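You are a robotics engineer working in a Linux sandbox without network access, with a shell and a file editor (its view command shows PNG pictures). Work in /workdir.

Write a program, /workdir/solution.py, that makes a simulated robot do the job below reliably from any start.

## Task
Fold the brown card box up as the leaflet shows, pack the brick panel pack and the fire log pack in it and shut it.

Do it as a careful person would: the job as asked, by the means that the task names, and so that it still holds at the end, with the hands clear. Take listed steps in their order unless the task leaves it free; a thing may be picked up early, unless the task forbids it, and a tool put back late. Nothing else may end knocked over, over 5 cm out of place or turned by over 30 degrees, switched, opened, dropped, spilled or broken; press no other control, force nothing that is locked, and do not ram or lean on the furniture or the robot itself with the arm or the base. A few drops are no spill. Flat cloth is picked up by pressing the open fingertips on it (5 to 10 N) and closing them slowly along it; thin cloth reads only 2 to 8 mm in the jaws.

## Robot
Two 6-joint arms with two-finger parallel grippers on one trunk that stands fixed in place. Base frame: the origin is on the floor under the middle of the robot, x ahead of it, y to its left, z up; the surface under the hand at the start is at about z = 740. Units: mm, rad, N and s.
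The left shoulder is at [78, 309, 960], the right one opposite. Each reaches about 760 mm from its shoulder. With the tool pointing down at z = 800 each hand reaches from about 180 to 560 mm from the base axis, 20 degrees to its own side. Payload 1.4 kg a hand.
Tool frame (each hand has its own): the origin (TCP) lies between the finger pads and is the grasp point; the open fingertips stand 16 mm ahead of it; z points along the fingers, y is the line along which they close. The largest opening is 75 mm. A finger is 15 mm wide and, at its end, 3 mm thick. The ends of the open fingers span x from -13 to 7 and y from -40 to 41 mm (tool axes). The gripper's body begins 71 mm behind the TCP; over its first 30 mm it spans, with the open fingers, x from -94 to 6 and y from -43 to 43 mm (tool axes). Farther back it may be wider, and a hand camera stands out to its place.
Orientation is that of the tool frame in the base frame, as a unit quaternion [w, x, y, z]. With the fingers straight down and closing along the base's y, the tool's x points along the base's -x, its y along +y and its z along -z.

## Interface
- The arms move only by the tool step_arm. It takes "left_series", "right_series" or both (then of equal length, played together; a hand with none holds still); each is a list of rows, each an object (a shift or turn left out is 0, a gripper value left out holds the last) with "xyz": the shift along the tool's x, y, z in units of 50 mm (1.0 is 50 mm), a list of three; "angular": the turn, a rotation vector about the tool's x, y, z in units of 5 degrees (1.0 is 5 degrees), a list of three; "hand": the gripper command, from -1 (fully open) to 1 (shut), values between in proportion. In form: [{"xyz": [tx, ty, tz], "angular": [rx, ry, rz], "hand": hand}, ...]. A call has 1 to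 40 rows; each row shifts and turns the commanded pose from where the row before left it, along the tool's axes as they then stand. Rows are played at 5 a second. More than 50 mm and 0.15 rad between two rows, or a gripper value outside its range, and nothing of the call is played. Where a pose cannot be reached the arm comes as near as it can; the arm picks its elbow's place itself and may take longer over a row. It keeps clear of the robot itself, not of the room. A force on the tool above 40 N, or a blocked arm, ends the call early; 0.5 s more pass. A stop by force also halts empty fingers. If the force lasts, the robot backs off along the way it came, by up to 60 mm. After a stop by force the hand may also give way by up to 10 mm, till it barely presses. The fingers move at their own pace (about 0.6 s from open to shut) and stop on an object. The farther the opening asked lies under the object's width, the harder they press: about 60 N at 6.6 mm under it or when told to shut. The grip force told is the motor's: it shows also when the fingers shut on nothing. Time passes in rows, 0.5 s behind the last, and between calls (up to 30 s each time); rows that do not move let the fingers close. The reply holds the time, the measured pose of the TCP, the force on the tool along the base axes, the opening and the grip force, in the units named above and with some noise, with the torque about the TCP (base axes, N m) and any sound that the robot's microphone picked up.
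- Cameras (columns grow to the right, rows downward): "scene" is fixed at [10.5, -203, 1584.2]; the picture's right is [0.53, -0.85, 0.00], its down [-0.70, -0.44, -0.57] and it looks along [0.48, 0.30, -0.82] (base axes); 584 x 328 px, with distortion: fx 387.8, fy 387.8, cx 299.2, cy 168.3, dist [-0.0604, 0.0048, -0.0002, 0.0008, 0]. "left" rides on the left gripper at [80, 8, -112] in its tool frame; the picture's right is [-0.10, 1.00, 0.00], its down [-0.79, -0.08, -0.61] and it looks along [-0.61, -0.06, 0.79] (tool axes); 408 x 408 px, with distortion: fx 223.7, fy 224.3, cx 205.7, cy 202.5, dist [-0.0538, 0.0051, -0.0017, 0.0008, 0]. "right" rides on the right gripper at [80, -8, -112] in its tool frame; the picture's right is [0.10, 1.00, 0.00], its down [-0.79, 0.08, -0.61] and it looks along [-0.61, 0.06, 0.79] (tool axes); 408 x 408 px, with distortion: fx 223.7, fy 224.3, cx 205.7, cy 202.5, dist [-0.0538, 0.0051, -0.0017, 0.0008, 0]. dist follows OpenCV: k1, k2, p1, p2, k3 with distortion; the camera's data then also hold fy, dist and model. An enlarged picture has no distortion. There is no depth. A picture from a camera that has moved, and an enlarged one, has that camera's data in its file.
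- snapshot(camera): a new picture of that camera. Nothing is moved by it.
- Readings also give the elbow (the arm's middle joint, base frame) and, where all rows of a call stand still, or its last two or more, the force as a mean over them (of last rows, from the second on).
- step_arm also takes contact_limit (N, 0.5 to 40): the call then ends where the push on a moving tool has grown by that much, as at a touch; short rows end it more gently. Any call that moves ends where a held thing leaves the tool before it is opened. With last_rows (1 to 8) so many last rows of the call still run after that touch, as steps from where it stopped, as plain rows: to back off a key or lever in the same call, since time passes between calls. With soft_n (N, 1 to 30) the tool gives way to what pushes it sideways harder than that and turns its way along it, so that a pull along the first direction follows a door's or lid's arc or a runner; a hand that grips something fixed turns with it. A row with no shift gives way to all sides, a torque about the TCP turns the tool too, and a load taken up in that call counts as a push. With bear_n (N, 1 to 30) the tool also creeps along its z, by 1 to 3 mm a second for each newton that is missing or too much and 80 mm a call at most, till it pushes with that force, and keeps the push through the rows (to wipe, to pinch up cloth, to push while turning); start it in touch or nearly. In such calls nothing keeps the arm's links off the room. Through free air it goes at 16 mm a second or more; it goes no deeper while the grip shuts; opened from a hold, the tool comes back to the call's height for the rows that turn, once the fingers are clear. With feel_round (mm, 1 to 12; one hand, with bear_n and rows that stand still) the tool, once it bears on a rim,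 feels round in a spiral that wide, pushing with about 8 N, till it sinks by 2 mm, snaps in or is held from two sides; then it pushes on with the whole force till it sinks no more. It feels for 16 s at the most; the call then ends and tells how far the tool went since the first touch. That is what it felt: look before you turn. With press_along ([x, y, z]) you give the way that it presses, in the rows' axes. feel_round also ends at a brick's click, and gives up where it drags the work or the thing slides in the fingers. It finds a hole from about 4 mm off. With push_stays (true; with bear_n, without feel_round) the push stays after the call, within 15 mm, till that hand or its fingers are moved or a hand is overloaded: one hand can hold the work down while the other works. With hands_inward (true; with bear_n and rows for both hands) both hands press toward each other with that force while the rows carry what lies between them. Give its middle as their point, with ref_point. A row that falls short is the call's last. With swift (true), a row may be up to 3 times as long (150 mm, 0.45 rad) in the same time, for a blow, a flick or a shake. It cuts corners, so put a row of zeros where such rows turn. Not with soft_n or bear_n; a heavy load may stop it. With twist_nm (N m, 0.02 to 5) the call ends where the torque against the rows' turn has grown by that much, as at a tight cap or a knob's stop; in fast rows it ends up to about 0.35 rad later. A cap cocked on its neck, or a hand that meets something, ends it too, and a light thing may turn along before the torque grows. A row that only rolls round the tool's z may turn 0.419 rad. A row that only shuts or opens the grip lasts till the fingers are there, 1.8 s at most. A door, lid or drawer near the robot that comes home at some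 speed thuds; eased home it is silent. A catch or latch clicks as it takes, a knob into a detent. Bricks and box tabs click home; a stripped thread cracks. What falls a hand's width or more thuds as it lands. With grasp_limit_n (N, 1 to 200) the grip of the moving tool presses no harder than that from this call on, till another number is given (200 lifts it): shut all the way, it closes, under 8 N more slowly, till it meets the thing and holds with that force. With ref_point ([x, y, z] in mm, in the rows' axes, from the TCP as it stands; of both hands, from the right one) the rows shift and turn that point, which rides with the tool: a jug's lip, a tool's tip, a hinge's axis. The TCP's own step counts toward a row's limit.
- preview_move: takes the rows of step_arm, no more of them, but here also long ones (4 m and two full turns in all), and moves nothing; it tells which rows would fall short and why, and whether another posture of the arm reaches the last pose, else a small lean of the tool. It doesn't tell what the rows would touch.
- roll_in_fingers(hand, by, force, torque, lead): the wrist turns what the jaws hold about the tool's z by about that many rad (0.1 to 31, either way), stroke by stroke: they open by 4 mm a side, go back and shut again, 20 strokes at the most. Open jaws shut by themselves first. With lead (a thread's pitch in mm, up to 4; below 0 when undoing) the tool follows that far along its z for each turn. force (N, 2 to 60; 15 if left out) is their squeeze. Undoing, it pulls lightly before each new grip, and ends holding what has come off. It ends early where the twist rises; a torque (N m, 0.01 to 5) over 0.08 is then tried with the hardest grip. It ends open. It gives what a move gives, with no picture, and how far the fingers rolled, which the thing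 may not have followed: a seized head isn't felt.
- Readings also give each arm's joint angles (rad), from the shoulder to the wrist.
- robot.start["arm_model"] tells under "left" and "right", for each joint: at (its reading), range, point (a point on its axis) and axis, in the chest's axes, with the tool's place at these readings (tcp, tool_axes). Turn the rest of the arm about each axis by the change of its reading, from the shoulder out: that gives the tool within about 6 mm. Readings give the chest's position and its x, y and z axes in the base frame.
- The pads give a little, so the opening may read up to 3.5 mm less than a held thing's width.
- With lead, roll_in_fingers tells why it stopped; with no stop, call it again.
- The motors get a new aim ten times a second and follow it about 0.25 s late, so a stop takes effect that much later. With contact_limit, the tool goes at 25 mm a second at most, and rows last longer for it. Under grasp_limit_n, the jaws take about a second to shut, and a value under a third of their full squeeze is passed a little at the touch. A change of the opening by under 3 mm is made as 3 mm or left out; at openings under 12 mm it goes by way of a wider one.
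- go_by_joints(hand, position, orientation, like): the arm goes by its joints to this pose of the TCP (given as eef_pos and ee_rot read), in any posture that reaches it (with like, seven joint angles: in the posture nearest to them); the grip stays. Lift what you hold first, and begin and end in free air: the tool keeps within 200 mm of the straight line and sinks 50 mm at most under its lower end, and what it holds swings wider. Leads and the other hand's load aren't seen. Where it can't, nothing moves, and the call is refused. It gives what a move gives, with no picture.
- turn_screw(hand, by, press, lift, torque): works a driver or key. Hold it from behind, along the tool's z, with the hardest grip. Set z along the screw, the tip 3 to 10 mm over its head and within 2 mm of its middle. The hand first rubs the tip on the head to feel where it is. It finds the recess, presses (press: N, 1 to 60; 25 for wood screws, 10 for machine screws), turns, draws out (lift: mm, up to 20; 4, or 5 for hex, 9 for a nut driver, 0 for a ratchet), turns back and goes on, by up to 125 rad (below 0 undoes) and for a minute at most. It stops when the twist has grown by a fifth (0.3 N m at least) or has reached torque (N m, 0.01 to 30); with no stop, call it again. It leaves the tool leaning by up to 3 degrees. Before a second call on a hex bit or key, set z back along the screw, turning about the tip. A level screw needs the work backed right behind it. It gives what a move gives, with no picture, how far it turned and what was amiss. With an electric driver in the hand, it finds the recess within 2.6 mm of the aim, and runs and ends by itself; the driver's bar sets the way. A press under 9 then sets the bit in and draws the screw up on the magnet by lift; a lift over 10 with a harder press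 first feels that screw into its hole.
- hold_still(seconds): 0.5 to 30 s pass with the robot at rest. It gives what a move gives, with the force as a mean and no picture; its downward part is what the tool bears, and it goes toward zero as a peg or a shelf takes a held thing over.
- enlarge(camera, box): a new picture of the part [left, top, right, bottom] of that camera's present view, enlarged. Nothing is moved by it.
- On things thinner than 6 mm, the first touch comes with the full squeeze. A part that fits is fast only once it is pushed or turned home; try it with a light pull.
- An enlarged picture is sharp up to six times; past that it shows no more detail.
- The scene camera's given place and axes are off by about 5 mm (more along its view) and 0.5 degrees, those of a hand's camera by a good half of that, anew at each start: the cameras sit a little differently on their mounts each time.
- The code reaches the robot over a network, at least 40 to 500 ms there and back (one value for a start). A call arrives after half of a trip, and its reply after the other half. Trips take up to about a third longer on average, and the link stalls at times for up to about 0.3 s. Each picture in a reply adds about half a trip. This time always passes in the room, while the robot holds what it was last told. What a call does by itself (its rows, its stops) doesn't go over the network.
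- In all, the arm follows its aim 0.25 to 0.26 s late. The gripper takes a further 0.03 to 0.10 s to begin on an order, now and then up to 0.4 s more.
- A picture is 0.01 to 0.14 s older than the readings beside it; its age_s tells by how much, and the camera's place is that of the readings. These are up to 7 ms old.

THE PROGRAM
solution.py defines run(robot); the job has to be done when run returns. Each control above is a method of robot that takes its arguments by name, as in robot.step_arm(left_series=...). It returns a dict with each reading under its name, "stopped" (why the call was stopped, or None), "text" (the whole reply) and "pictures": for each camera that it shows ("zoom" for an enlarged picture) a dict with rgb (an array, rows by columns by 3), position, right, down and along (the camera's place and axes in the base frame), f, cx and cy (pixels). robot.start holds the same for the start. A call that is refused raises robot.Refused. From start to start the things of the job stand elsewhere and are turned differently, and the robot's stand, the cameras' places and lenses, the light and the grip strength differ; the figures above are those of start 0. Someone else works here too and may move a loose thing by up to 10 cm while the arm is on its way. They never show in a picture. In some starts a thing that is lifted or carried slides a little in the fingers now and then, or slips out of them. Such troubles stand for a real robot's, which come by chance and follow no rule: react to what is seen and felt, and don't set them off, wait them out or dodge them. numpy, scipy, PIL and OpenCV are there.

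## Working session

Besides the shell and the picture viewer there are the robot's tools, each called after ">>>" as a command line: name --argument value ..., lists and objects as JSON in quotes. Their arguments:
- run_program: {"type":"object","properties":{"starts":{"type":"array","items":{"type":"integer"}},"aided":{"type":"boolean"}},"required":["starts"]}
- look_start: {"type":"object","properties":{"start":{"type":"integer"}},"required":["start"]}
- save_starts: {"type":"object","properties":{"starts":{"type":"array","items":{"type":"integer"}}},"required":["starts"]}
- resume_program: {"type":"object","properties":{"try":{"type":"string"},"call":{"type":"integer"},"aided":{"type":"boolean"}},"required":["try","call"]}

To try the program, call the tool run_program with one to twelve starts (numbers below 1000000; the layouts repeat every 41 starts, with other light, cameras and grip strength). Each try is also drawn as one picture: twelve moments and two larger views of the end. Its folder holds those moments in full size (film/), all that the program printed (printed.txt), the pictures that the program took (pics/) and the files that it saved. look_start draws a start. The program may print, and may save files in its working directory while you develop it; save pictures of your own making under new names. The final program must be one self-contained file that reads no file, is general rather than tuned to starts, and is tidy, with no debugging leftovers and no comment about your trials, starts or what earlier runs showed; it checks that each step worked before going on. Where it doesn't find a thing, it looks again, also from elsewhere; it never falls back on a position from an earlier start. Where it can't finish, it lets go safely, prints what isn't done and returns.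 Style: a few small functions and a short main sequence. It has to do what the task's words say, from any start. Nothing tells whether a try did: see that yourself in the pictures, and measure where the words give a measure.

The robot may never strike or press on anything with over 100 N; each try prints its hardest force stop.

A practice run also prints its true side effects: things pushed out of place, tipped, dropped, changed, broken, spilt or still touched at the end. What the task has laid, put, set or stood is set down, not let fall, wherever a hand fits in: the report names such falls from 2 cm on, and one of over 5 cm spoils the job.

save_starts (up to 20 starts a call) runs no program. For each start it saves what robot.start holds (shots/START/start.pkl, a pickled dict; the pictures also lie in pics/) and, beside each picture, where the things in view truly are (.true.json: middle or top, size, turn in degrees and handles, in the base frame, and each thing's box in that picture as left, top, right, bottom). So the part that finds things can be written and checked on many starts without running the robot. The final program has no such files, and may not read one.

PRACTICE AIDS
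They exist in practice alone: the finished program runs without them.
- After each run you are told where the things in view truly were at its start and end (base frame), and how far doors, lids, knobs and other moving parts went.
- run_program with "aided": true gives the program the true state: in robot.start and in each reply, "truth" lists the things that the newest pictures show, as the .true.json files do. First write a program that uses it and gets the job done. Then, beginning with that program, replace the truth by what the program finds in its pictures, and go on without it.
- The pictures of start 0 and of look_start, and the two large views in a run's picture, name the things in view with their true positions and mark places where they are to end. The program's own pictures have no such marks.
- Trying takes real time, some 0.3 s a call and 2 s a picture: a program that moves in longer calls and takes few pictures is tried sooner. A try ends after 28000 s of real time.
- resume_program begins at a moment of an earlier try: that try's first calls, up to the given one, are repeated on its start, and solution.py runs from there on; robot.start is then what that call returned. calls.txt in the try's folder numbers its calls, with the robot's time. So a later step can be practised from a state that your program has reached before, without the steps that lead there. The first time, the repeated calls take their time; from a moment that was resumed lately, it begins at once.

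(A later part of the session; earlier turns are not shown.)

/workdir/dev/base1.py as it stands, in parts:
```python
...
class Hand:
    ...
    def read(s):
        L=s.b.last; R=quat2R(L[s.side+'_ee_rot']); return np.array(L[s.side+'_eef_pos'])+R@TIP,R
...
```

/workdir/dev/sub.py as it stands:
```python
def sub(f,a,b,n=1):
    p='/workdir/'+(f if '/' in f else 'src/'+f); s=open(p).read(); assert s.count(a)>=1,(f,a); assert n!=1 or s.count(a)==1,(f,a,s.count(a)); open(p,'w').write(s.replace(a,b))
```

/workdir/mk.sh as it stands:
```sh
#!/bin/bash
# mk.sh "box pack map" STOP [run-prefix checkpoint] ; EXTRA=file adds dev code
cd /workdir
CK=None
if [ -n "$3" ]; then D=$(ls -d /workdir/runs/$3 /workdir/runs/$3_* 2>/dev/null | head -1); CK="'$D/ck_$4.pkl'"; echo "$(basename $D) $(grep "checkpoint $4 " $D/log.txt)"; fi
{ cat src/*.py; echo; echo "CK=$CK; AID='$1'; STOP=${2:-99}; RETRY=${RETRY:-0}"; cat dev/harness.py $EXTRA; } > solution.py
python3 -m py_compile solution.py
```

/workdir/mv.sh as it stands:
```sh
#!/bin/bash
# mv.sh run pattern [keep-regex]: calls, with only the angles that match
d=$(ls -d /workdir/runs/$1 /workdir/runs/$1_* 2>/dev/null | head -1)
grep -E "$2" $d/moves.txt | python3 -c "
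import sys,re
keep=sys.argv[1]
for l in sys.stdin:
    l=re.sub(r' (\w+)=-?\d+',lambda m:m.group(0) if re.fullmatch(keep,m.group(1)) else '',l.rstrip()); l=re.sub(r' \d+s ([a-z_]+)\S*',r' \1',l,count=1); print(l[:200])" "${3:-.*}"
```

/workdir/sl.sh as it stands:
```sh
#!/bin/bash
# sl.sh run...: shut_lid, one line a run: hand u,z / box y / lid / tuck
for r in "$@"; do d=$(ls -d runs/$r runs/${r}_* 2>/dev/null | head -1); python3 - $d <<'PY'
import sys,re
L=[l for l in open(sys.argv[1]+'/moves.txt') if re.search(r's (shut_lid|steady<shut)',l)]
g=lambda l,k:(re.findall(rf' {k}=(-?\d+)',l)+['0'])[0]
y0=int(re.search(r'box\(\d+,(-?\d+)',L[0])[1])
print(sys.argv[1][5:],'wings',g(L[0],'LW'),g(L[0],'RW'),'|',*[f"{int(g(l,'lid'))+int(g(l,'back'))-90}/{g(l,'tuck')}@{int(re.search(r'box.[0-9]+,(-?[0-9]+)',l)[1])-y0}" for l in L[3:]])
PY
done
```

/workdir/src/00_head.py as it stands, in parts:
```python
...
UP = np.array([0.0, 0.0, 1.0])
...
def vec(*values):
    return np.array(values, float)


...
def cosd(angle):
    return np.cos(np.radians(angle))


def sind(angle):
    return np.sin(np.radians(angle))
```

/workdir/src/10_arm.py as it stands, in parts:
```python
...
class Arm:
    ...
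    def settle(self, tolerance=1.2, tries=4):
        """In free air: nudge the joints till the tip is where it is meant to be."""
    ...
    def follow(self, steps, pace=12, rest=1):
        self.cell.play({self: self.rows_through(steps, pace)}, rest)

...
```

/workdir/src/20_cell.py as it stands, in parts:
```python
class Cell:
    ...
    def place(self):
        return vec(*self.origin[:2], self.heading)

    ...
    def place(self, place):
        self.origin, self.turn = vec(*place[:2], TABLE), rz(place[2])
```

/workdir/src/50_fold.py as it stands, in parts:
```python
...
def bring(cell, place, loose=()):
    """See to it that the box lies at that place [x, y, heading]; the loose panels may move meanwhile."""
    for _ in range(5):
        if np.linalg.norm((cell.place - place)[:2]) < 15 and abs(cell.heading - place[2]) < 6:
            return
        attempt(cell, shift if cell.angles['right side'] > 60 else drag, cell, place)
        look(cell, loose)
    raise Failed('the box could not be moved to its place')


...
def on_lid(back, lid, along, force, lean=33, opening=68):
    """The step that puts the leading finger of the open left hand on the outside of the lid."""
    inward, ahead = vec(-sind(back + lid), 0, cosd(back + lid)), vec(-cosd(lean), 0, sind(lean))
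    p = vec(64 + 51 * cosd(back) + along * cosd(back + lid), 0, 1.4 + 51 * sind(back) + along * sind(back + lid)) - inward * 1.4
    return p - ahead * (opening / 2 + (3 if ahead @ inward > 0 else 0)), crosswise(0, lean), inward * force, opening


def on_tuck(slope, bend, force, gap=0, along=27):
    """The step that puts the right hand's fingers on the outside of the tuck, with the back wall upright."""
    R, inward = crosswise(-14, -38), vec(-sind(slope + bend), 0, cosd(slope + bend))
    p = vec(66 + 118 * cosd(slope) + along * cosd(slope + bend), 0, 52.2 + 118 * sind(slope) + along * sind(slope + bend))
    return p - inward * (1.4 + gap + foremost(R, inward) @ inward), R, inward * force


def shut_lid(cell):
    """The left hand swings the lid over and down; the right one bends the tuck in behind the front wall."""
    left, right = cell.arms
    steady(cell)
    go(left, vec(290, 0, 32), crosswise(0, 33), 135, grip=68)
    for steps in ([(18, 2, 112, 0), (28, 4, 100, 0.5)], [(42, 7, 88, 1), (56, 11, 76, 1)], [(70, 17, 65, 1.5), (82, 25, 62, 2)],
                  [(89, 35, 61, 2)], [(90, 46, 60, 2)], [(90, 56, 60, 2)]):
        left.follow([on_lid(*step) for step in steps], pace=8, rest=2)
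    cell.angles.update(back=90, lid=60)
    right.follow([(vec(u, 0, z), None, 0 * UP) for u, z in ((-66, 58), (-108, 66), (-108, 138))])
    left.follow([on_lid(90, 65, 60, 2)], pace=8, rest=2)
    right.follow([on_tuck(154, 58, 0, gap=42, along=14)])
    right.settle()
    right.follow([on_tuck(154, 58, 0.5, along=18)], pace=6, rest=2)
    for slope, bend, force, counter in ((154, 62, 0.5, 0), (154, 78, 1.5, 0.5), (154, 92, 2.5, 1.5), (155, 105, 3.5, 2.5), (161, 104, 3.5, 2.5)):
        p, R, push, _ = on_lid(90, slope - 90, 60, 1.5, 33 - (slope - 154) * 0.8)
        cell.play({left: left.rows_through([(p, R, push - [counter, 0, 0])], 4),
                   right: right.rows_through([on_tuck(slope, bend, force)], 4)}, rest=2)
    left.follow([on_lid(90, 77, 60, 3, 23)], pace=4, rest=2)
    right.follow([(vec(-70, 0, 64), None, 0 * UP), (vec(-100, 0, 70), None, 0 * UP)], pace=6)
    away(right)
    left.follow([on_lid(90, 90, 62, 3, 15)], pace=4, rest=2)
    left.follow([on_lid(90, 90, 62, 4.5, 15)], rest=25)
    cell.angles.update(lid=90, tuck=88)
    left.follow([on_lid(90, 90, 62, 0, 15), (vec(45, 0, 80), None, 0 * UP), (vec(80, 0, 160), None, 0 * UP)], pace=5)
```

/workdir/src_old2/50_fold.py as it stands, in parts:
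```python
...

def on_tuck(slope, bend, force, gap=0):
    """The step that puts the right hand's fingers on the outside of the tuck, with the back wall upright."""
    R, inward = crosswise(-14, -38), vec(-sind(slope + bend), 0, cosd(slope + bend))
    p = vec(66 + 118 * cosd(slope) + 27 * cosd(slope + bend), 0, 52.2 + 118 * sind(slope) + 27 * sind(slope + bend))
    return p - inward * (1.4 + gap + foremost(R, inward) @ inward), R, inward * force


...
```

```bash
cd /workdir; for r in 073_start9 073_start5 074_start0; do grep -E 'shut_lid|steady<shut' runs/$r/moves.txt | tail -15 | sed -E 's/ (LBE|LFE|RBE|RFE|LS|RS|front|inner|top|LW|RW)=[-0-9]+//g' | cut -c1-220; echo; done; ls runs/074_start4 runs/074_start4/film | head -60
```

```text
#857 1633s shut_lid<shut L[48.3 3.6 64.7] e[2.2 3.6 -2.3] w67.8 box(360,28;91) back=91 lid=56 tuck=54 
#858 1636s shut_lid<shut R[-100.7 -2.9 108.] e[-0.7 -2.9 3.] w0.0 box(361,26;90) back=91 lid=56 tuck=54 
#859 1637s shut_lid<shut L[38.9 1.8 60.3] e[-0.3 1.8 -1.2] w67.8 box(361,22;90) back=91 lid=62 tuck=54 
#860 1638s shut_lid<shut R[-72.2 1.1 102.6] e[-1.2 1.1 0.1] w0.0 box(361,22;90) back=91 lid=63 tuck=54 
#861 1640s settle<shut_lid<shut R[-72. 0.2 102.7] e[-0.9 0.2 0.1] w0.0 box(361,22;90) back=91 lid=63 tuck=54 
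#862 1642s shut_lid<shut L[39.6 1.8 58.4] e[0.4 1.8 -3.1] w67.8 R[-66.1 -0.4 91.5] e[-2.5 -0.5 1.1] w0.0 box(361,22;90) back=89 lid=67 tuck=64 
#863 1643s shut_lid<shut L[37.8 0.7 59.] e[-1.4 0.7 -2.4] w67.8 R[-60.2 -1.4 84.9] e[-0.8 -1.5 0.2] w0.0 box(361,27;90) back=87 lid=72 tuck=65 
#864 1644s shut_lid<shut L[37.8 0.7 59.] e[-1.4 0.7 -2.4] w68.2 R[-56.2 -1.2 81.8] e[-1.6 -1.2 1.] w0.0 box(361,27;90) back=86 lid=72 tuck=80 
#865 1646s shut_lid<shut L[37.2 0.3 59.] e[-1.8 0.3 -1.9] w68.2 R[-50.3 -0.6 79.1] e[-0.6 -0.6 2.9] w0.0 box(361,27;90) back=85 lid=74 tuck=94 
#866 1648s shut_lid<shut L[37.2 0.4 56.5] e[-0.8 0.4 -1.1] w68.2 R[-50. -0.7 68.6] e[2.2 -0.8 4.5] w0.0 box(362,29;90) back=86 lid=78 tuck=96 
#867 1649s shut_lid<shut L[38.2 -0. 53.2] e[1.1 -0. -0.8] w67.8 box(362,30;90) back=86 lid=82 tuck=93 
#868 1652s shut_lid<shut R[-96.7 -3.1 73.5] e[3.3 -3.1 3.5] w0.0 box(362,31;90) back=87 lid=84 tuck=93 
#871 1659s shut_lid<shut L[36.6 -0.1 42.9] e[1.8 -0.1 -2.1] w67.8 box(362,31;90) back=89 lid=94 tuck=86 
#872 1665s shut_lid<shut L[37.3 0.5 41.8] e[2.5 0.5 -3.2] w67.8 box(362,30;90) back=89 lid=94 tuck=86 
#873 1671s shut_lid<shut L[78.5 1.4 157.5] e[-1.5 1.4 -2.5] w67.8 box(362,30;90) back=88 lid=96 tuck=84 

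#784 1573s shut_lid<shut R[-99.1 -3.9 114.2] e[0.9 -3.9 9.2] w0.0 box(376,-74;90) back=91 lid=51 tuck=53 
#785 1574s shut_lid<shut L[37.4 -2.9 63.6] e[-1.8 -2.9 2.2] w67.9 box(376,-76;90) back=91 lid=58 tuck=53 
#786 1576s shut_lid<shut R[-71.7 -1.6 103.7] e[-0.7 -1.6 1.2] w0.0 box(376,-76;90) back=91 lid=58 tuck=60 
#787 1577s settle<shut_lid<shut R[-71. -1.2 103.3] e[0. -1.2 0.7] w0.0 box(376,-76;90) back=91 lid=59 tuck=60 
#788 1578s settle<shut_lid<shut R[-70.8 -0.9 102.8] e[0.2 -0.9 0.3] w0.0 box(376,-76;90) back=91 lid=59 tuck=60 
#789 1580s shut_lid<shut L[35.2 -3.4 64.5] e[-4. -3.4 3.] w68.1 R[-64.8 -0.2 91.3] e[-1.1 -0.2 0.9] w0.0 box(376,-75;90) back=87 lid=66 tuck=69 
#790 1582s shut_lid<shut L[34.7 -4.1 65.4] e[-4.5 -4.1 4.] w68.1 R[-61. -0.1 83.1] e[-1.6 -0.1 -1.7] w0.0 box(376,-74;90) back=87 lid=68 tuck=82 
#791 1583s shut_lid<shut L[34.7 -4.1 65.4] e[-4.5 -4.1 4.] w68.4 R[-56.1 0.4 80.5] e[-1.5 0.4 -0.4] w0.0 box(376,-74;90) back=87 lid=68 tuck=94 
#792 1585s shut_lid<shut L[34.9 -2.8 63.4] e[-4.1 -2.8 2.4] w68.1 R[-48.4 1.2 76.] e[1.3 1.2 -0.2] w0.0 box(376,-74;90) back=86 lid=67 tuck=109 
#793 1587s shut_lid<shut L[31.8 -3.8 62.3] e[-6.1 -3.8 4.6] w68.1 R[-47.8 2. 67.1] e[4.3 1.9 3.] w0.0 box(376,-74;90) back=88 lid=70 tuck=115 
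#794 1588s shut_lid<shut L[32.8 -4.3 59.9] e[-4.4 -4.3 5.9] w67.9 box(376,-74;90) back=88 lid=73 tuck=114 
#795 1591s shut_lid<shut R[-99. -2.9 78.] e[1. -2.9 8.] w0.0 box(376,-74;90) back=86 lid=78 tuck=94 
#798 1598s shut_lid<shut L[32.1 -3.2 43.2] e[-2.8 -3.2 -1.8] w68.1 box(376,-74;90) back=88 lid=92 tuck=87 
#799 1604s shut_lid<shut L[32.8 -2.6 40.4] e[-2. -2.6 -4.6] w68.1 box(375,-73;90) back=88 lid=95 tuck=84 
#800 1610s shut_lid<shut L[74.3 -1.6 161.] e[-5.7 -1.7 1.] w67.9 box(375,-73;90) back=88 lid=95 tuck=84 

#843 1572s shut_lid<attempt<shut L[56.2 2.4 74.8] e[3.4 2.4 -0.1] w68.9 box(376,-69;89) back=91 lid=42 tuck=58 
#844 1574s shut_lid<attempt<shut L[48.5 2.5 66.6] e[2.5 2.5 -0.4] w68.9 box(376,-69;89) back=91 lid=54 tuck=58 
#845 1576s shut_lid<attempt<shut R[-99.2 -1. 108.3] e[0.8 -1. 3.3] w0.0 box(377,-73;89) back=91 lid=53 tuck=58 
#846 1578s shut_lid<attempt<shut L[40.1 0.5 62.1] e[0.9 0.5 0.6] w68.9 box(377,-75;89) back=91 lid=59 tuck=58 
#847 1579s shut_lid<attempt<shut R[-70.7 0.7 102.6] e[0.3 0.7 0.1] w0.0 box(377,-75;89) back=91 lid=59 tuck=59 
#848 1581s shut_lid<attempt<shut L[39.4 0.1 63.3] e[0.2 0.1 1.9] w68.9 R[-63.4 -0.4 90.8] e[0.2 -0.4 0.3] w0.0 box(378,-73;89) back=88 lid=65 tuck=73 
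#849 1583s shut_lid<attempt<shut L[37.4 -0.9 63.9] e[-1.8 -0.9 2.5] w68.9 R[-59. -0.6 84.4] e[0.4 -0.6 -0.4] w0.0 box(378,-69;89) back=86 lid=68 tuck=76 
#850 1584s shut_lid<attempt<shut L[37.4 -0.9 64.] e[-1.8 -0.9 2.5] w69.3 R[-53.4 -0.3 79.4] e[1.2 -0.3 -1.4] w0.0 box(378,-69;89) back=86 lid=69 tuck=91 
#851 1586s shut_lid<attempt<shut L[37.9 -0.2 62.] e[-1.1 -0.3 1.1] w69.3 R[-46.7 -0. 77.3] e[3. -0.1 1.1] w0.0 box(378,-69;89) back=86 lid=69 tuck=105 
#852 1588s shut_lid<attempt<shut L[35.2 -0.7 60.4] e[-2.7 -0.7 2.8] w68.9 R[-48.7 0. 66.5] e[3.4 0. 2.4] w0.0 box(378,-69;89) back=87 lid=74 tuck=106 
#853 1589s shut_lid<attempt<shut L[39.2 -1.3 54.1] e[2.1 -1.3 0.1] w68.9 box(378,-65;88) back=86 lid=81 tuck=94 
#854 1592s shut_lid<attempt<shut R[-98.3 -1. 72.3] e[1.6 -1. 2.3] w0.0 box(378,-65;88) back=86 lid=82 tuck=94 
#857 1598s shut_lid<attempt<shut L[38.6 -0.7 43.6] e[3.7 -0.7 -1.4] w68.9 box(378,-65;88) back=88 lid=93 tuck=86 
#858 1604s shut_lid<attempt<shut L[37.6 -0.4 42.5] e[2.7 -0.4 -2.5] w68.9 box(378,-65;88) back=88 lid=95 tuck=85 
#859 1611s shut_lid<attempt<shut L[80.7 0.3 155.2] e[0.7 0.2 -4.8] w68.9 box(378,-65;88) back=88 lid=95 tuck=85 

runs/074_start4:
calls.txt
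ck_1.pkl
ck_10.pkl
ck_11.pkl
ck_12.pkl
ck_13.pkl
ck_14.pkl
ck_15.pkl
ck_16.pkl
ck_17.pkl
ck_18.pkl
ck_2.pkl
ck_3.pkl
ck_4.pkl
ck_5.pkl
ck_6.pkl
ck_7.pkl
ck_8.pkl
ck_9.pkl
film
film.png
log.txt
moves.txt
pics
printed.txt
solution.py
v001_box.pkl
v002_calib.pkl
v003_edge.pkl
v004_edge.pkl
v005_pack.pkl
v006_pack.pkl
v007_map.pkl
v008_pack.pkl
v009_pack.pkl
v010_pack.pkl
v011_pack.pkl
v012_box.pkl
v013_box.pkl
v014_box.pkl
v015_box.pkl
v016_calib.pkl
v017_box.pkl
v018_box.pkl
v019_box.pkl
v020_box.pkl
v021_box.pkl
v022_box.pkl
v023_box.pkl
v024_box.pkl
v025_box.pkl
v026_box.pkl
v027_box.pkl
v028_box.pkl
v029_box.pkl
v030_box.pkl
v031_box.pkl
v032_box.pkl
v033_box.pkl
```

```bash
cd /workdir; python3 - <<'E'
exec(open('dev/sub.py').read())
f='src/50_fold.py'
sub(f,"""    right.follow([(vec(u, 0, z), None, 0 * UP) for u, z in ((-66, 58), (-108, 66), (-108, 138))])
    left.follow([on_lid(90, 65, 60, 2)], pace=8, rest=2)
    right.follow([on_tuck(154, 58, 0, gap=42, along=14)])
    right.settle()
    right.follow([on_tuck(154, 58, 0.5, along=18)], pace=6, rest=2)
    for slope, bend, force, counter in ((154, 62, 0.5, 0), (154, 78, 1.5, 0.5), (154, 92, 2.5, 1.5), (155, 105, 3.5, 2.5), (161, 104, 3.5, 2.5)):
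        p, R, push, _ = on_lid(90, slope - 90, 60, 1.5, 33 - (slope - 154) * 0.8)
""","""    right.follow([(vec(-59, 0, z), None, -UP * force) for z, force in ((56, 4), (57, 0), (62, 0))], pace=4)
    right.follow([(vec(u, 0, z), None, 0 * UP) for u, z in ((-108, 68), (-108, 138))])
    left.follow([on_lid(90, 62, 57, 2)], pace=8, rest=2)
    right.follow([on_tuck(151, 56, 0, gap=36)])
    right.settle()
    for slope, bend, force, counter in ((151, 58, 0.5, 0), (151, 76, 1.5, 0.5), (151, 92, 2.5, 1.5), (152, 106, 3.5, 2.5), (160, 105, 3.5, 2.5)):
        p, R, push, _ = on_lid(90, slope - 90, 57, 1.5, 33 - (slope - 151) * 0.6)
""")
sub(f,"on_lid(90, 77, 60, 3, 23)","on_lid(90, 77, 58, 3, 23)")
sub(f,"def on_tuck(slope, bend, force, gap=0, along=27):","def on_tuck(slope, bend, force, gap=0):")
sub(f,"along * cosd(slope + bend), 0, 52.2 + 118 * sind(slope) + along * sind(slope + bend))","27 * cosd(slope + bend), 0, 52.2 + 118 * sind(slope) + 27 * sind(slope + bend))")
E
RETRY=0 ./mk.sh "" 99 074_start4 18; for r in 073_start9 073_start5 074_start8 073_start17; do grep "checkpoint 18 " runs/$r/log.txt; done; cat runs/079*/printed.txt | head -5; ls runs | tail -8
```

```text
074_start4 == checkpoint 18 call 838 1659s
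== checkpoint 18 call 843 1602s
== checkpoint 18 call 770 1540s
== checkpoint 18 call 819 1498s
== checkpoint 18 call 779 1646s
074_start13
074_start4
074_start8
075_start11
076_start9
077_start11
078_start9
079_start4
```

>>> resume_program --try "074_start4" --call 838 --aided true

```text
start 4: the program ran to its end; ended at 1745 s after 39 calls; force stops 0; side effects: none; picture: runs/080_start4/film.png
truly, at the start (base frame, mm): brown card box middle [333.0, 20.0, 741.0], turned -105.0 degrees; brick panel pack middle [416.0, -205.0, 748.0], turned -81.0 degrees; brown card box inside top [335.0, 19.0, 743.0], turned -105.0 degrees; fire log pack middle [683.0, -135.0, 748.0], turned -118.0 degrees; brass tie rod middle [505.0, -259.0, 836.0], turned 90.0 degrees; brown card box left side middle [359.0, 118.0, 741.0], turned to -0.0 degrees (shut 90.0, open 0.0); brown card box left front ear middle [272.0, 141.0, 741.0], turned to -0.0 degrees (shut 90.0, open 0.0); brown card box front wall middle [246.0, 43.0, 741.0], turned to -0.0 degrees (shut 90.0, open 0.0); brown card box wall top middle [218.0, 50.0, 741.0], turned to -0.0 degrees (shut 90.0, open 0.0); brown card box right back ear middle [393.0, -102.0, 741.0], turned to 0.0 degrees (shut 90.0, open 0.0); brown card box left back ear middle [446.0, 95.0, 741.0], turned to 0.0 degrees (shut 90.0, open 0.0); brown card box inner wall middle [191.0, 58.0, 741.0], turned to -0.0 degrees (shut 90.0, open 0.0); brown card box right lid wing middle [481.0, -114.0, 741.0], turned to 0.0 degrees (shut 90.0, open 0.0); brown card box back wall middle [420.0, -3.0, 741.0], turned to -0.0 degrees (shut 90.0, open 0.0); brown card box right side middle [307.0, -79.0, 741.0], turned to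 -0.0 degrees (shut 90.0, open 0.0); brown card box right front ear middle [220.0, -56.0, 741.0], turned to -0.0 degrees (shut 90.0, open 0.0)
truly, at the end (base frame, mm): brown card box wall top middle [370.0, -80.0, 792.0], turned to 92.6 degrees (shut 90.0, open 0.0); brass tie rod middle [505.0, -259.0, 836.0], turned 90.0 degrees; brown card box front wall middle [370.0, -83.0, 767.0], turned to 89.5 degrees (shut 90.0, open 0.0); brown card box inner wall middle [370.0, -76.0, 767.0], turned to 86.6 degrees (shut 90.0, open 0.0); brown card box lid flap middle [370.0, -72.0, 765.0], turned to 84.2 degrees (shut 90.0, open 0.0); brown card box lid middle [370.0, -12.0, 789.0], turned to 95.5 degrees (shut 90.0, open 0.0); brown card box left lid wing middle [300.0, -14.0, 770.0], turned to 93.5 degrees (shut 90.0, open 0.0); brown card box left side middle [294.0, -19.0, 767.0], turned to 89.8 degrees (shut 90.0, open 0.0); brown card box back wall middle [370.0, 46.0, 767.0], turned to 87.7 degrees (shut 90.0, open 0.0); brown card box right side middle [447.0, -19.0, 767.0], turned to 89.8 degrees (shut 90.0, open 0.0); stair tread middle [482.0, -370.0, 773.0], turned 96.0 degrees; stair tread middle [603.0, -257.0, 773.0], turned 84.0 degrees; stair tread middle [546.0, -368.0, 773.0], turned 95.0 degrees
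truly, parts that move: brown card box left side turns from 90 (shut) to 0 (open) degrees: -0 at the start, -0 to 89.8 on the way, 89.8 at the end; brown card box left front ear turns from 90 (shut) to 0 (open) degrees: -0 at the start, -0 to -0 on the way, -0 at the end; brown card box front wall turns from 90 (shut) to 0 (open) degrees: -0 at the start, -0 to 90.2 on the way, 89.5 at the end; brown card box wall top turns from 90 (shut) to 0 (open) degrees: -0 at the start, -0 to 92.6 on the way, 92.6 at the end; brown card box right back ear turns from 90 (shut) to 0 (open) degrees: 0 at the start, 0 to 94 on the way, 89.5 at the end; brown card box left back ear turns from 90 (shut) to 0 (open) degrees: 0 at the start, 0 to 92.9 on the way, 89.5 at the end; brown card box inner wall turns from 90 (shut) to 0 (open) degrees: -0 at the start, -0 to 86.6 on the way, 86.6 at the end; brown card box right lid wing turns from 90 (shut) to 0 (open) degrees: 0 at the start, 0 to 89.9 on the way, 89.5 at the end
```

```bash
cd /workdir; ./sl.sh 080; ./mv.sh 080 'shut_lid' 'back|lid|tuck' | tail -22
```

```text
080_start4 wings 94 90 | 11/55@0 31/55@0 45/55@0 55/55@0 54/55@-3 54/55@-4 59/55@-4 59/55@-4 58/70@-4 62/74@0 63/82@2 64/97@2 69/100@2 78/94@6 79/93@6 92/86@6 93/85@6 94/84@6
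#849 settle L[289.1 1.3 32.1] e[-0.9 1.3 0.1] w68.9 box(369,-25;91) back=23 tuck=55
#850 settle L[289.6 0.2 31.1] e[-0.4 0.2 -0.9] w68.9 box(369,-25;91) back=23 tuck=55
#851 shut_lid L[225.7 -0.5 57.2] e[0.1 -0.5 0.2] w68.9 box(369,-25;91) back=33 lid=2 tuck=55
#852 shut_lid L[152.5 0.3 92.3] e[-2. 0.3 -0.6] w68.9 box(369,-25;91) back=58 lid=9 tuck=55
#853 shut_lid L[82.8 0.1 93.4] e[-2.6 0.1 1.9] w68.9 box(369,-25;91) back=91 lid=10 tuck=55
#854 shut_lid L[64.7 2.7 81.3] e[1.8 2.7 -2.3] w68.9 box(369,-25;91) back=91 lid=30 tuck=55
#855 shut_lid L[54.5 2.6 73.1] e[1.7 2.6 -1.8] w68.9 box(369,-25;91) back=91 lid=44 tuck=55
#856 shut_lid L[47.7 2.3 65.8] e[1.6 2.3 -1.2] w68.9 box(369,-25;91) back=91 lid=54 tuck=55
#857 shut_lid R[-57.6 -1.4 65.2] e[1.4 -1.4 3.1] w0.0 box(370,-28;90) back=91 lid=53 tuck=55
#858 shut_lid R[-107.9 -1.6 141.5] e[0.1 -1.6 3.5] w0.0 box(370,-29;90) back=91 lid=53 tuck=55
#859 shut_lid L[43.3 0.8 62.3] e[0.4 0.8 0.4] w68.9 box(370,-29;90) back=91 lid=58 tuck=55
#860 shut_lid R[-80.3 -0.4 132.1] e[-1.1 -0.4 -0.3] w0.0 box(370,-29;90) back=91 lid=58 tuck=55
#861 shut_lid L[43. -0.5 62.6] e[-0.3 -0.5 -0.2] w68.9 R[-65.3 0.5 99.6] e[-2.8 0.4 0.3] w0.0 box(370,-29;90) back=88 lid=60 tuck=70
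#862 shut_lid L[41.9 -1.7 63.1] e[-1.4 -1.7 0.4] w68.9 R[-59.6 0.9 91.] e[-1.6 0.9 -0.8] w0.0 box(371,-25;90) back=86 lid=66 tuck=74
#863 shut_lid L[40. -1.7 64.5] e[-3.4 -1.7 1.7] w68.9 R[-54.3 0.9 86.8] e[-1.5 0.8 -0.3] w0.0 box(371,-23;90) back=85 lid=68 tuck=82
#864 shut_lid L[40.2 -0.9 63.7] e[-2.9 -0.9 1.5] w68.9 R[-48.2 0.6 82.3] e[-0.4 0.5 0.3] w0.0 box(371,-23;90) back=85 lid=69 tuck=97
#865 shut_lid L[37. -0.9 60.5] e[-4.1 -0.9 3.] w68.9 R[-48.7 -0.5 69.8] e[2.8 -0.5 3.8] w0.0 box(371,-23;90) back=85 lid=74 tuck=100
#866 shut_lid L[39.8 -0.5 53.2] e[0.7 -0.5 -0.3] w68.9 box(370,-19;90) back=86 lid=82 tuck=94
#867 shut_lid R[-100.9 -2.5 72.2] e[-0.9 -2.5 2.2] w0.0 box(370,-19;90) back=87 lid=82 tuck=93
#870 shut_lid L[38. -0.3 43.] e[3.2 -0.3 -2.] w68.9 box(370,-19;90) back=88 lid=94 tuck=86
#871 shut_lid L[38.5 -0.3 42.4] e[3.7 -0.3 -2.6] w68.9 box(370,-19;90) back=88 lid=95 tuck=85
#872 shut_lid L[79.9 0.5 156.4] e[-0.1 0.5 -3.6] w68.9 box(370,-19;90) back=88 lid=96 tuck=84
```

```bash
cd /workdir; python3 - <<'E'
exec(open('dev/sub.py').read())
f='src/50_fold.py'
sub(f,"(151, 76, 1.5, 0.5), (151, 92, 2.5, 1.5), (152, 106, 3.5, 2.5), (160, 105, 3.5, 2.5))","(151, 78, 1.5, 0.5), (151, 95, 2.5, 1.5), (152, 111, 3.5, 2.5), (160, 109, 3.5, 2.5))")
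E
RETRY=0 ./mk.sh "" 99 073_start9 18
```

```text
073_start9 == checkpoint 18 call 843 1602s
```

>>> resume_program --try "073_start9" --call 843 --aided true

```text
start 9: the program ran to its end; ended at 1680 s after 35 calls; force stops 0; side effects: none; picture: runs/081_start9/film.png
truly, at the start (base frame, mm): brown card box middle [381.0, 49.0, 741.0], turned -50.0 degrees; brick panel pack middle [590.0, -63.0, 748.0], turned 35.0 degrees; brown card box inside top [383.0, 50.0, 743.0], turned -50.0 degrees; fire log pack middle [463.0, -139.0, 748.0], turned 76.0 degrees; brown card box left side middle [316.0, 128.0, 741.0], turned to -0.0 degrees (shut 90.0, open 0.0); stair tread middle [434.0, -642.0, 773.0], turned -94.0 degrees; brown card box left front ear middle [247.0, 70.0, 741.0], turned to -0.0 degrees (shut 90.0, open 0.0); brown card box left back ear middle [384.0, 185.0, 741.0], turned to 0.0 degrees (shut 90.0, open 0.0); brown card box front wall middle [312.0, -8.0, 741.0], turned to -0.0 degrees (shut 90.0, open 0.0); brown card box back wall middle [450.0, 107.0, 741.0], turned to -0.0 degrees (shut 90.0, open 0.0); stair tread middle [500.0, -638.0, 773.0], turned -85.0 degrees; brown card box wall top middle [290.0, -27.0, 741.0], turned to -0.0 degrees (shut 90.0, open 0.0); brown card box left lid wing middle [459.0, 233.0, 741.0], turned to 0.0 degrees (shut 90.0, open 0.0); stair floor board middle [525.0, -480.0, 771.0], turned -90.0 degrees; brown card box inner wall middle [268.0, -45.0, 741.0], turned to -0.0 degrees (shut 90.0, open 0.0); stair tread middle [433.0, -320.0, 773.0], turned 96.0 degrees
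truly, at the end (base frame, mm): brass tie rod middle [455.0, -208.0, 836.0], turned 90.0 degrees; brown card box wall top middle [360.0, -28.0, 792.0], turned to 90.7 degrees (shut 90.0, open 0.0); brown card box front wall middle [360.0, -32.0, 767.0], turned to 89.4 degrees (shut 90.0, open 0.0); brown card box inner wall middle [360.0, -25.0, 767.0], turned to 88.5 degrees (shut 90.0, open 0.0); brown card box lid flap middle [360.0, -20.0, 765.0], turned to 84.4 degrees (shut 90.0, open 0.0); brown card box lid middle [360.0, 40.0, 789.0], turned to 95.2 degrees (shut 90.0, open 0.0); brown card box left lid wing middle [288.0, 37.0, 770.0], turned to 89.9 degrees (shut 90.0, open 0.0); brown card box left side middle [284.0, 32.0, 767.0], turned to 89.7 degrees (shut 90.0, open 0.0); brown card box back wall middle [360.0, 98.0, 767.0], turned to 87.7 degrees (shut 90.0, open 0.0); brown card box right side middle [437.0, 33.0, 767.0], turned to 89.7 degrees (shut 90.0, open 0.0); stair tread middle [433.0, -320.0, 773.0], turned 96.0 degrees; stair tread middle [553.0, -207.0, 773.0], turned 84.0 degrees; stair tread middle [496.0, -318.0, 773.0], turned 95.0 degrees
truly, parts that move: brown card box left side turns from 90 (shut) to 0 (open) degrees: -0 at the start, -0 to 90.2 on the way, 89.7 at the end; brown card box left front ear turns from 90 (shut) to 0 (open) degrees: -0 at the start, -0 to 94 on the way, 89.6 at the end; brown card box left back ear turns from 90 (shut) to 0 (open) degrees: 0 at the start, 0 to 161.3 on the way, 89.6 at the end; brown card box front wall turns from 90 (shut) to 0 (open) degrees: -0 at the start, -0 to 90.6 on the way, 89.4 at the end; brown card box back wall turns from 90 (shut) to 0 (open) degrees: -0 at the start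, -0.5 to 90.7 on the way, 87.7 at the end; brown card box wall top turns from 90 (shut) to 0 (open) degrees: -0 at the start, -0 to 97.9 on the way, 90.7 at the end; brown card box left lid wing turns from 90 (shut) to 0 (open) degrees: 0 at the start, 0 to 153.1 on the way, 89.9 at the end; brown card box inner wall turns from 90 (shut) to 0 (open) degrees: -0 at the start, -0 to 109.7 on the way, 88.5 at the end
```

```bash
cd /workdir; ./sl.sh 081; RETRY=0 ./mk.sh "" 99 073_start5 18
```

```text
081_start9 wings 91 90 | 12/54@0 31/54@0 45/54@0 56/54@0 57/54@-2 57/54@-2 61/54@-4 62/54@-4 61/62@-4 64/68@-2 65/76@1 65/95@1 72/100@2 77/94@5 78/94@5 92/87@5 92/85@5 93/84@4
073_start5 == checkpoint 18 call 770 1540s
```

>>> resume_program --try "073_start5" --call 770 --aided true

```text
start 5: the program ran to its end; ended at 1623 s after 37 calls; force stops 0; side effects: none; picture: runs/082_start5/film.png
truly, at the start (base frame, mm): brown card box middle [456.0, 98.0, 741.0], turned -100.0 degrees; brick panel pack middle [545.0, -227.0, 748.0], turned -37.0 degrees; brown card box inside top [458.0, 98.0, 743.0], turned -100.0 degrees; fire log pack middle [644.0, -159.0, 748.0], turned 82.0 degrees; stair tread middle [532.0, -420.0, 773.0], turned 96.0 degrees; brass tie rod middle [555.0, -309.0, 836.0], turned 90.0 degrees; stair tread middle [533.0, -743.0, 773.0], turned -94.0 degrees; stair tread middle [596.0, -418.0, 773.0], turned 95.0 degrees; brown card box left front ear middle [385.0, 214.0, 741.0], turned to -0.0 degrees (shut 90.0, open 0.0); stair floor board middle [625.0, -580.0, 771.0], turned -90.0 degrees; stair tread middle [600.0, -738.0, 773.0], turned -86.0 degrees; brown card box left side middle [473.0, 199.0, 741.0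], turned to -0.0 degrees (shut 90.0, open 0.0); stair tread middle [661.0, -421.0, 773.0], turned 90.0 degrees; stair tread middle [660.0, -740.0, 773.0], turned -93.0 degrees; stair tread middle [653.0, -307.0, 773.0], turned 84.0 degrees; brown card box inner wall middle [311.0, 123.0, 741.0], turned to -0.0 degrees (shut 90.0, open 0.0)
truly, at the end (base frame, mm): brown card box wall top middle [377.0, -133.0, 793.0], turned to 90.5 degrees (shut 90.0, open 0.0); brown card box lid middle [378.0, -65.0, 789.0], turned to 95.3 degrees (shut 90.0, open 0.0); brown card box front wall middle [377.0, -136.0, 767.0], turned to 89.4 degrees (shut 90.0, open 0.0); brown card box inner wall middle [377.0, -129.0, 767.0], turned to 88.7 degrees (shut 90.0, open 0.0); brown card box lid flap middle [377.0, -124.0, 765.0], turned to 84.4 degrees (shut 90.0, open 0.0); brown card box left lid wing middle [306.0, -66.0, 770.0], turned to 90.0 degrees (shut 90.0, open 0.0); brown card box left side middle [301.0, -71.0, 767.0], turned to 89.8 degrees (shut 90.0, open 0.0); brass tie rod middle [555.0, -309.0, 836.0], turned 90.0 degrees; brown card box right side middle [454.0, -72.0, 767.0], turned to 90.2 degrees (shut 90.0, open 0.0); brown card box back wall middle [378.0, -6.0, 767.0], turned to 87.7 degrees (shut 90.0, open 0.0)
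truly, parts that move: brown card box left front ear turns from 90 (shut) to 0 (open) degrees: -0 at the start, -21.7 to 150.1 on the way, 89.6 at the end; brown card box left side turns from 90 (shut) to 0 (open) degrees: -0 at the start, -0 to 144 on the way, 89.8 at the end; brown card box inner wall turns from 90 (shut) to 0 (open) degrees: -0 at the start, -0 to 100.3 on the way, 88.7 at the end; brown card box right front ear turns from 90 (shut) to 0 (open) degrees: -0 at the start, -21.6 to 149.4 on the way, 89.6 at the end; brown card box right side turns from 90 (shut) to 0 (open) degrees: -0 at the start, -0 to 144 on the way, 90.2 at the end; brown card box right back ear turns from 90 (shut) to 0 (open) degrees: 0 at the start, -21.6 to 158.5 on the way, 89.6 at the end; brown card box front wall turns from 90 (shut) to 0 (open) degrees: -0 at the start, -0 to 90.7 on the way, 89.4 at the end; brown card box wall top turns from 90 (shut) to 0 (open) degrees: -0 at the start, -0 to 98.4 on the way, 90.5 at the end
```

```bash
cd /workdir; ./sl.sh 082
```

```text
082_start5 wings 90 90 | 11/53@0 30/53@0 43/53@0 52/53@0 52/53@-3 52/53@-4 56/53@-4 56/53@-4 58/72@-4 61/78@-2 61/88@0 62/104@0 66/111@0 71/109@0 73/94@1 91/87@1 93/84@1 93/84@0
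```

```bash
cd /workdir; python3 - <<'E'
exec(open('dev/sub.py').read())
f='src/50_fold.py'
sub(f,"(151, 78, 1.5, 0.5), (151, 95, 2.5, 1.5), (152, 111, 3.5, 2.5), (160, 109, 3.5, 2.5))","(151, 80, 1.5, 0.5), (151, 98, 2.5, 1.5), (152, 116, 3.5, 2.5), (160, 113, 3.5, 2.5))")
sub(f,"""    for _ in range(5):
        if np.linalg.norm((cell.place - place)[:2]) < 15 and abs(cell.heading - place[2]) < 6:
""","""    slack = 3 if cell.angles['back'] + cell.angles['lid'] > 40 else 1        # a raised lid is in the way of the hand
    for _ in range(5):
        if np.linalg.norm((cell.place - place)[:2]) < 15 * slack and abs(cell.heading - place[2]) < 6 * slack:
""")
E
cat drys.sh; ./mk.sh "box pack map" 99; ./drys.sh 4 11 12 14 15 16 | grep -v ": 9}"; RETRY=12 ./mk.sh "" 99
```

```text
#!/bin/bash
cd /workdir; printf '%s\n' "$@" | xargs -P2 -I{} sh -c 'S={} ./dry.sh > /tmp/dry_{}.txt'
for s in "$@"; do echo "-- $s"; grep '^ >\|^!!\|^Failed\|Error' /tmp/dry_$s.txt | sed -E "s/'left-[a-z]* back ear': [6-9],? ?//; s/'[a-z]*-J6': [89],? ?//g; s/'left-tuck': 0, 'left-right wing': 7//" | grep -v '[^E] {}$' | awk '!s[$0]++' | cut -c1-200 | head -12; done
-- 4
-- 11
-- 12
-- 14
 > slide_pack fire log pack {'right-rod': 6} (array([565.9, -267.3, 941.5]), ['run', 'travel', 'come_down', 'slide_pack', 'g'])
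-- 15
-- 16
```

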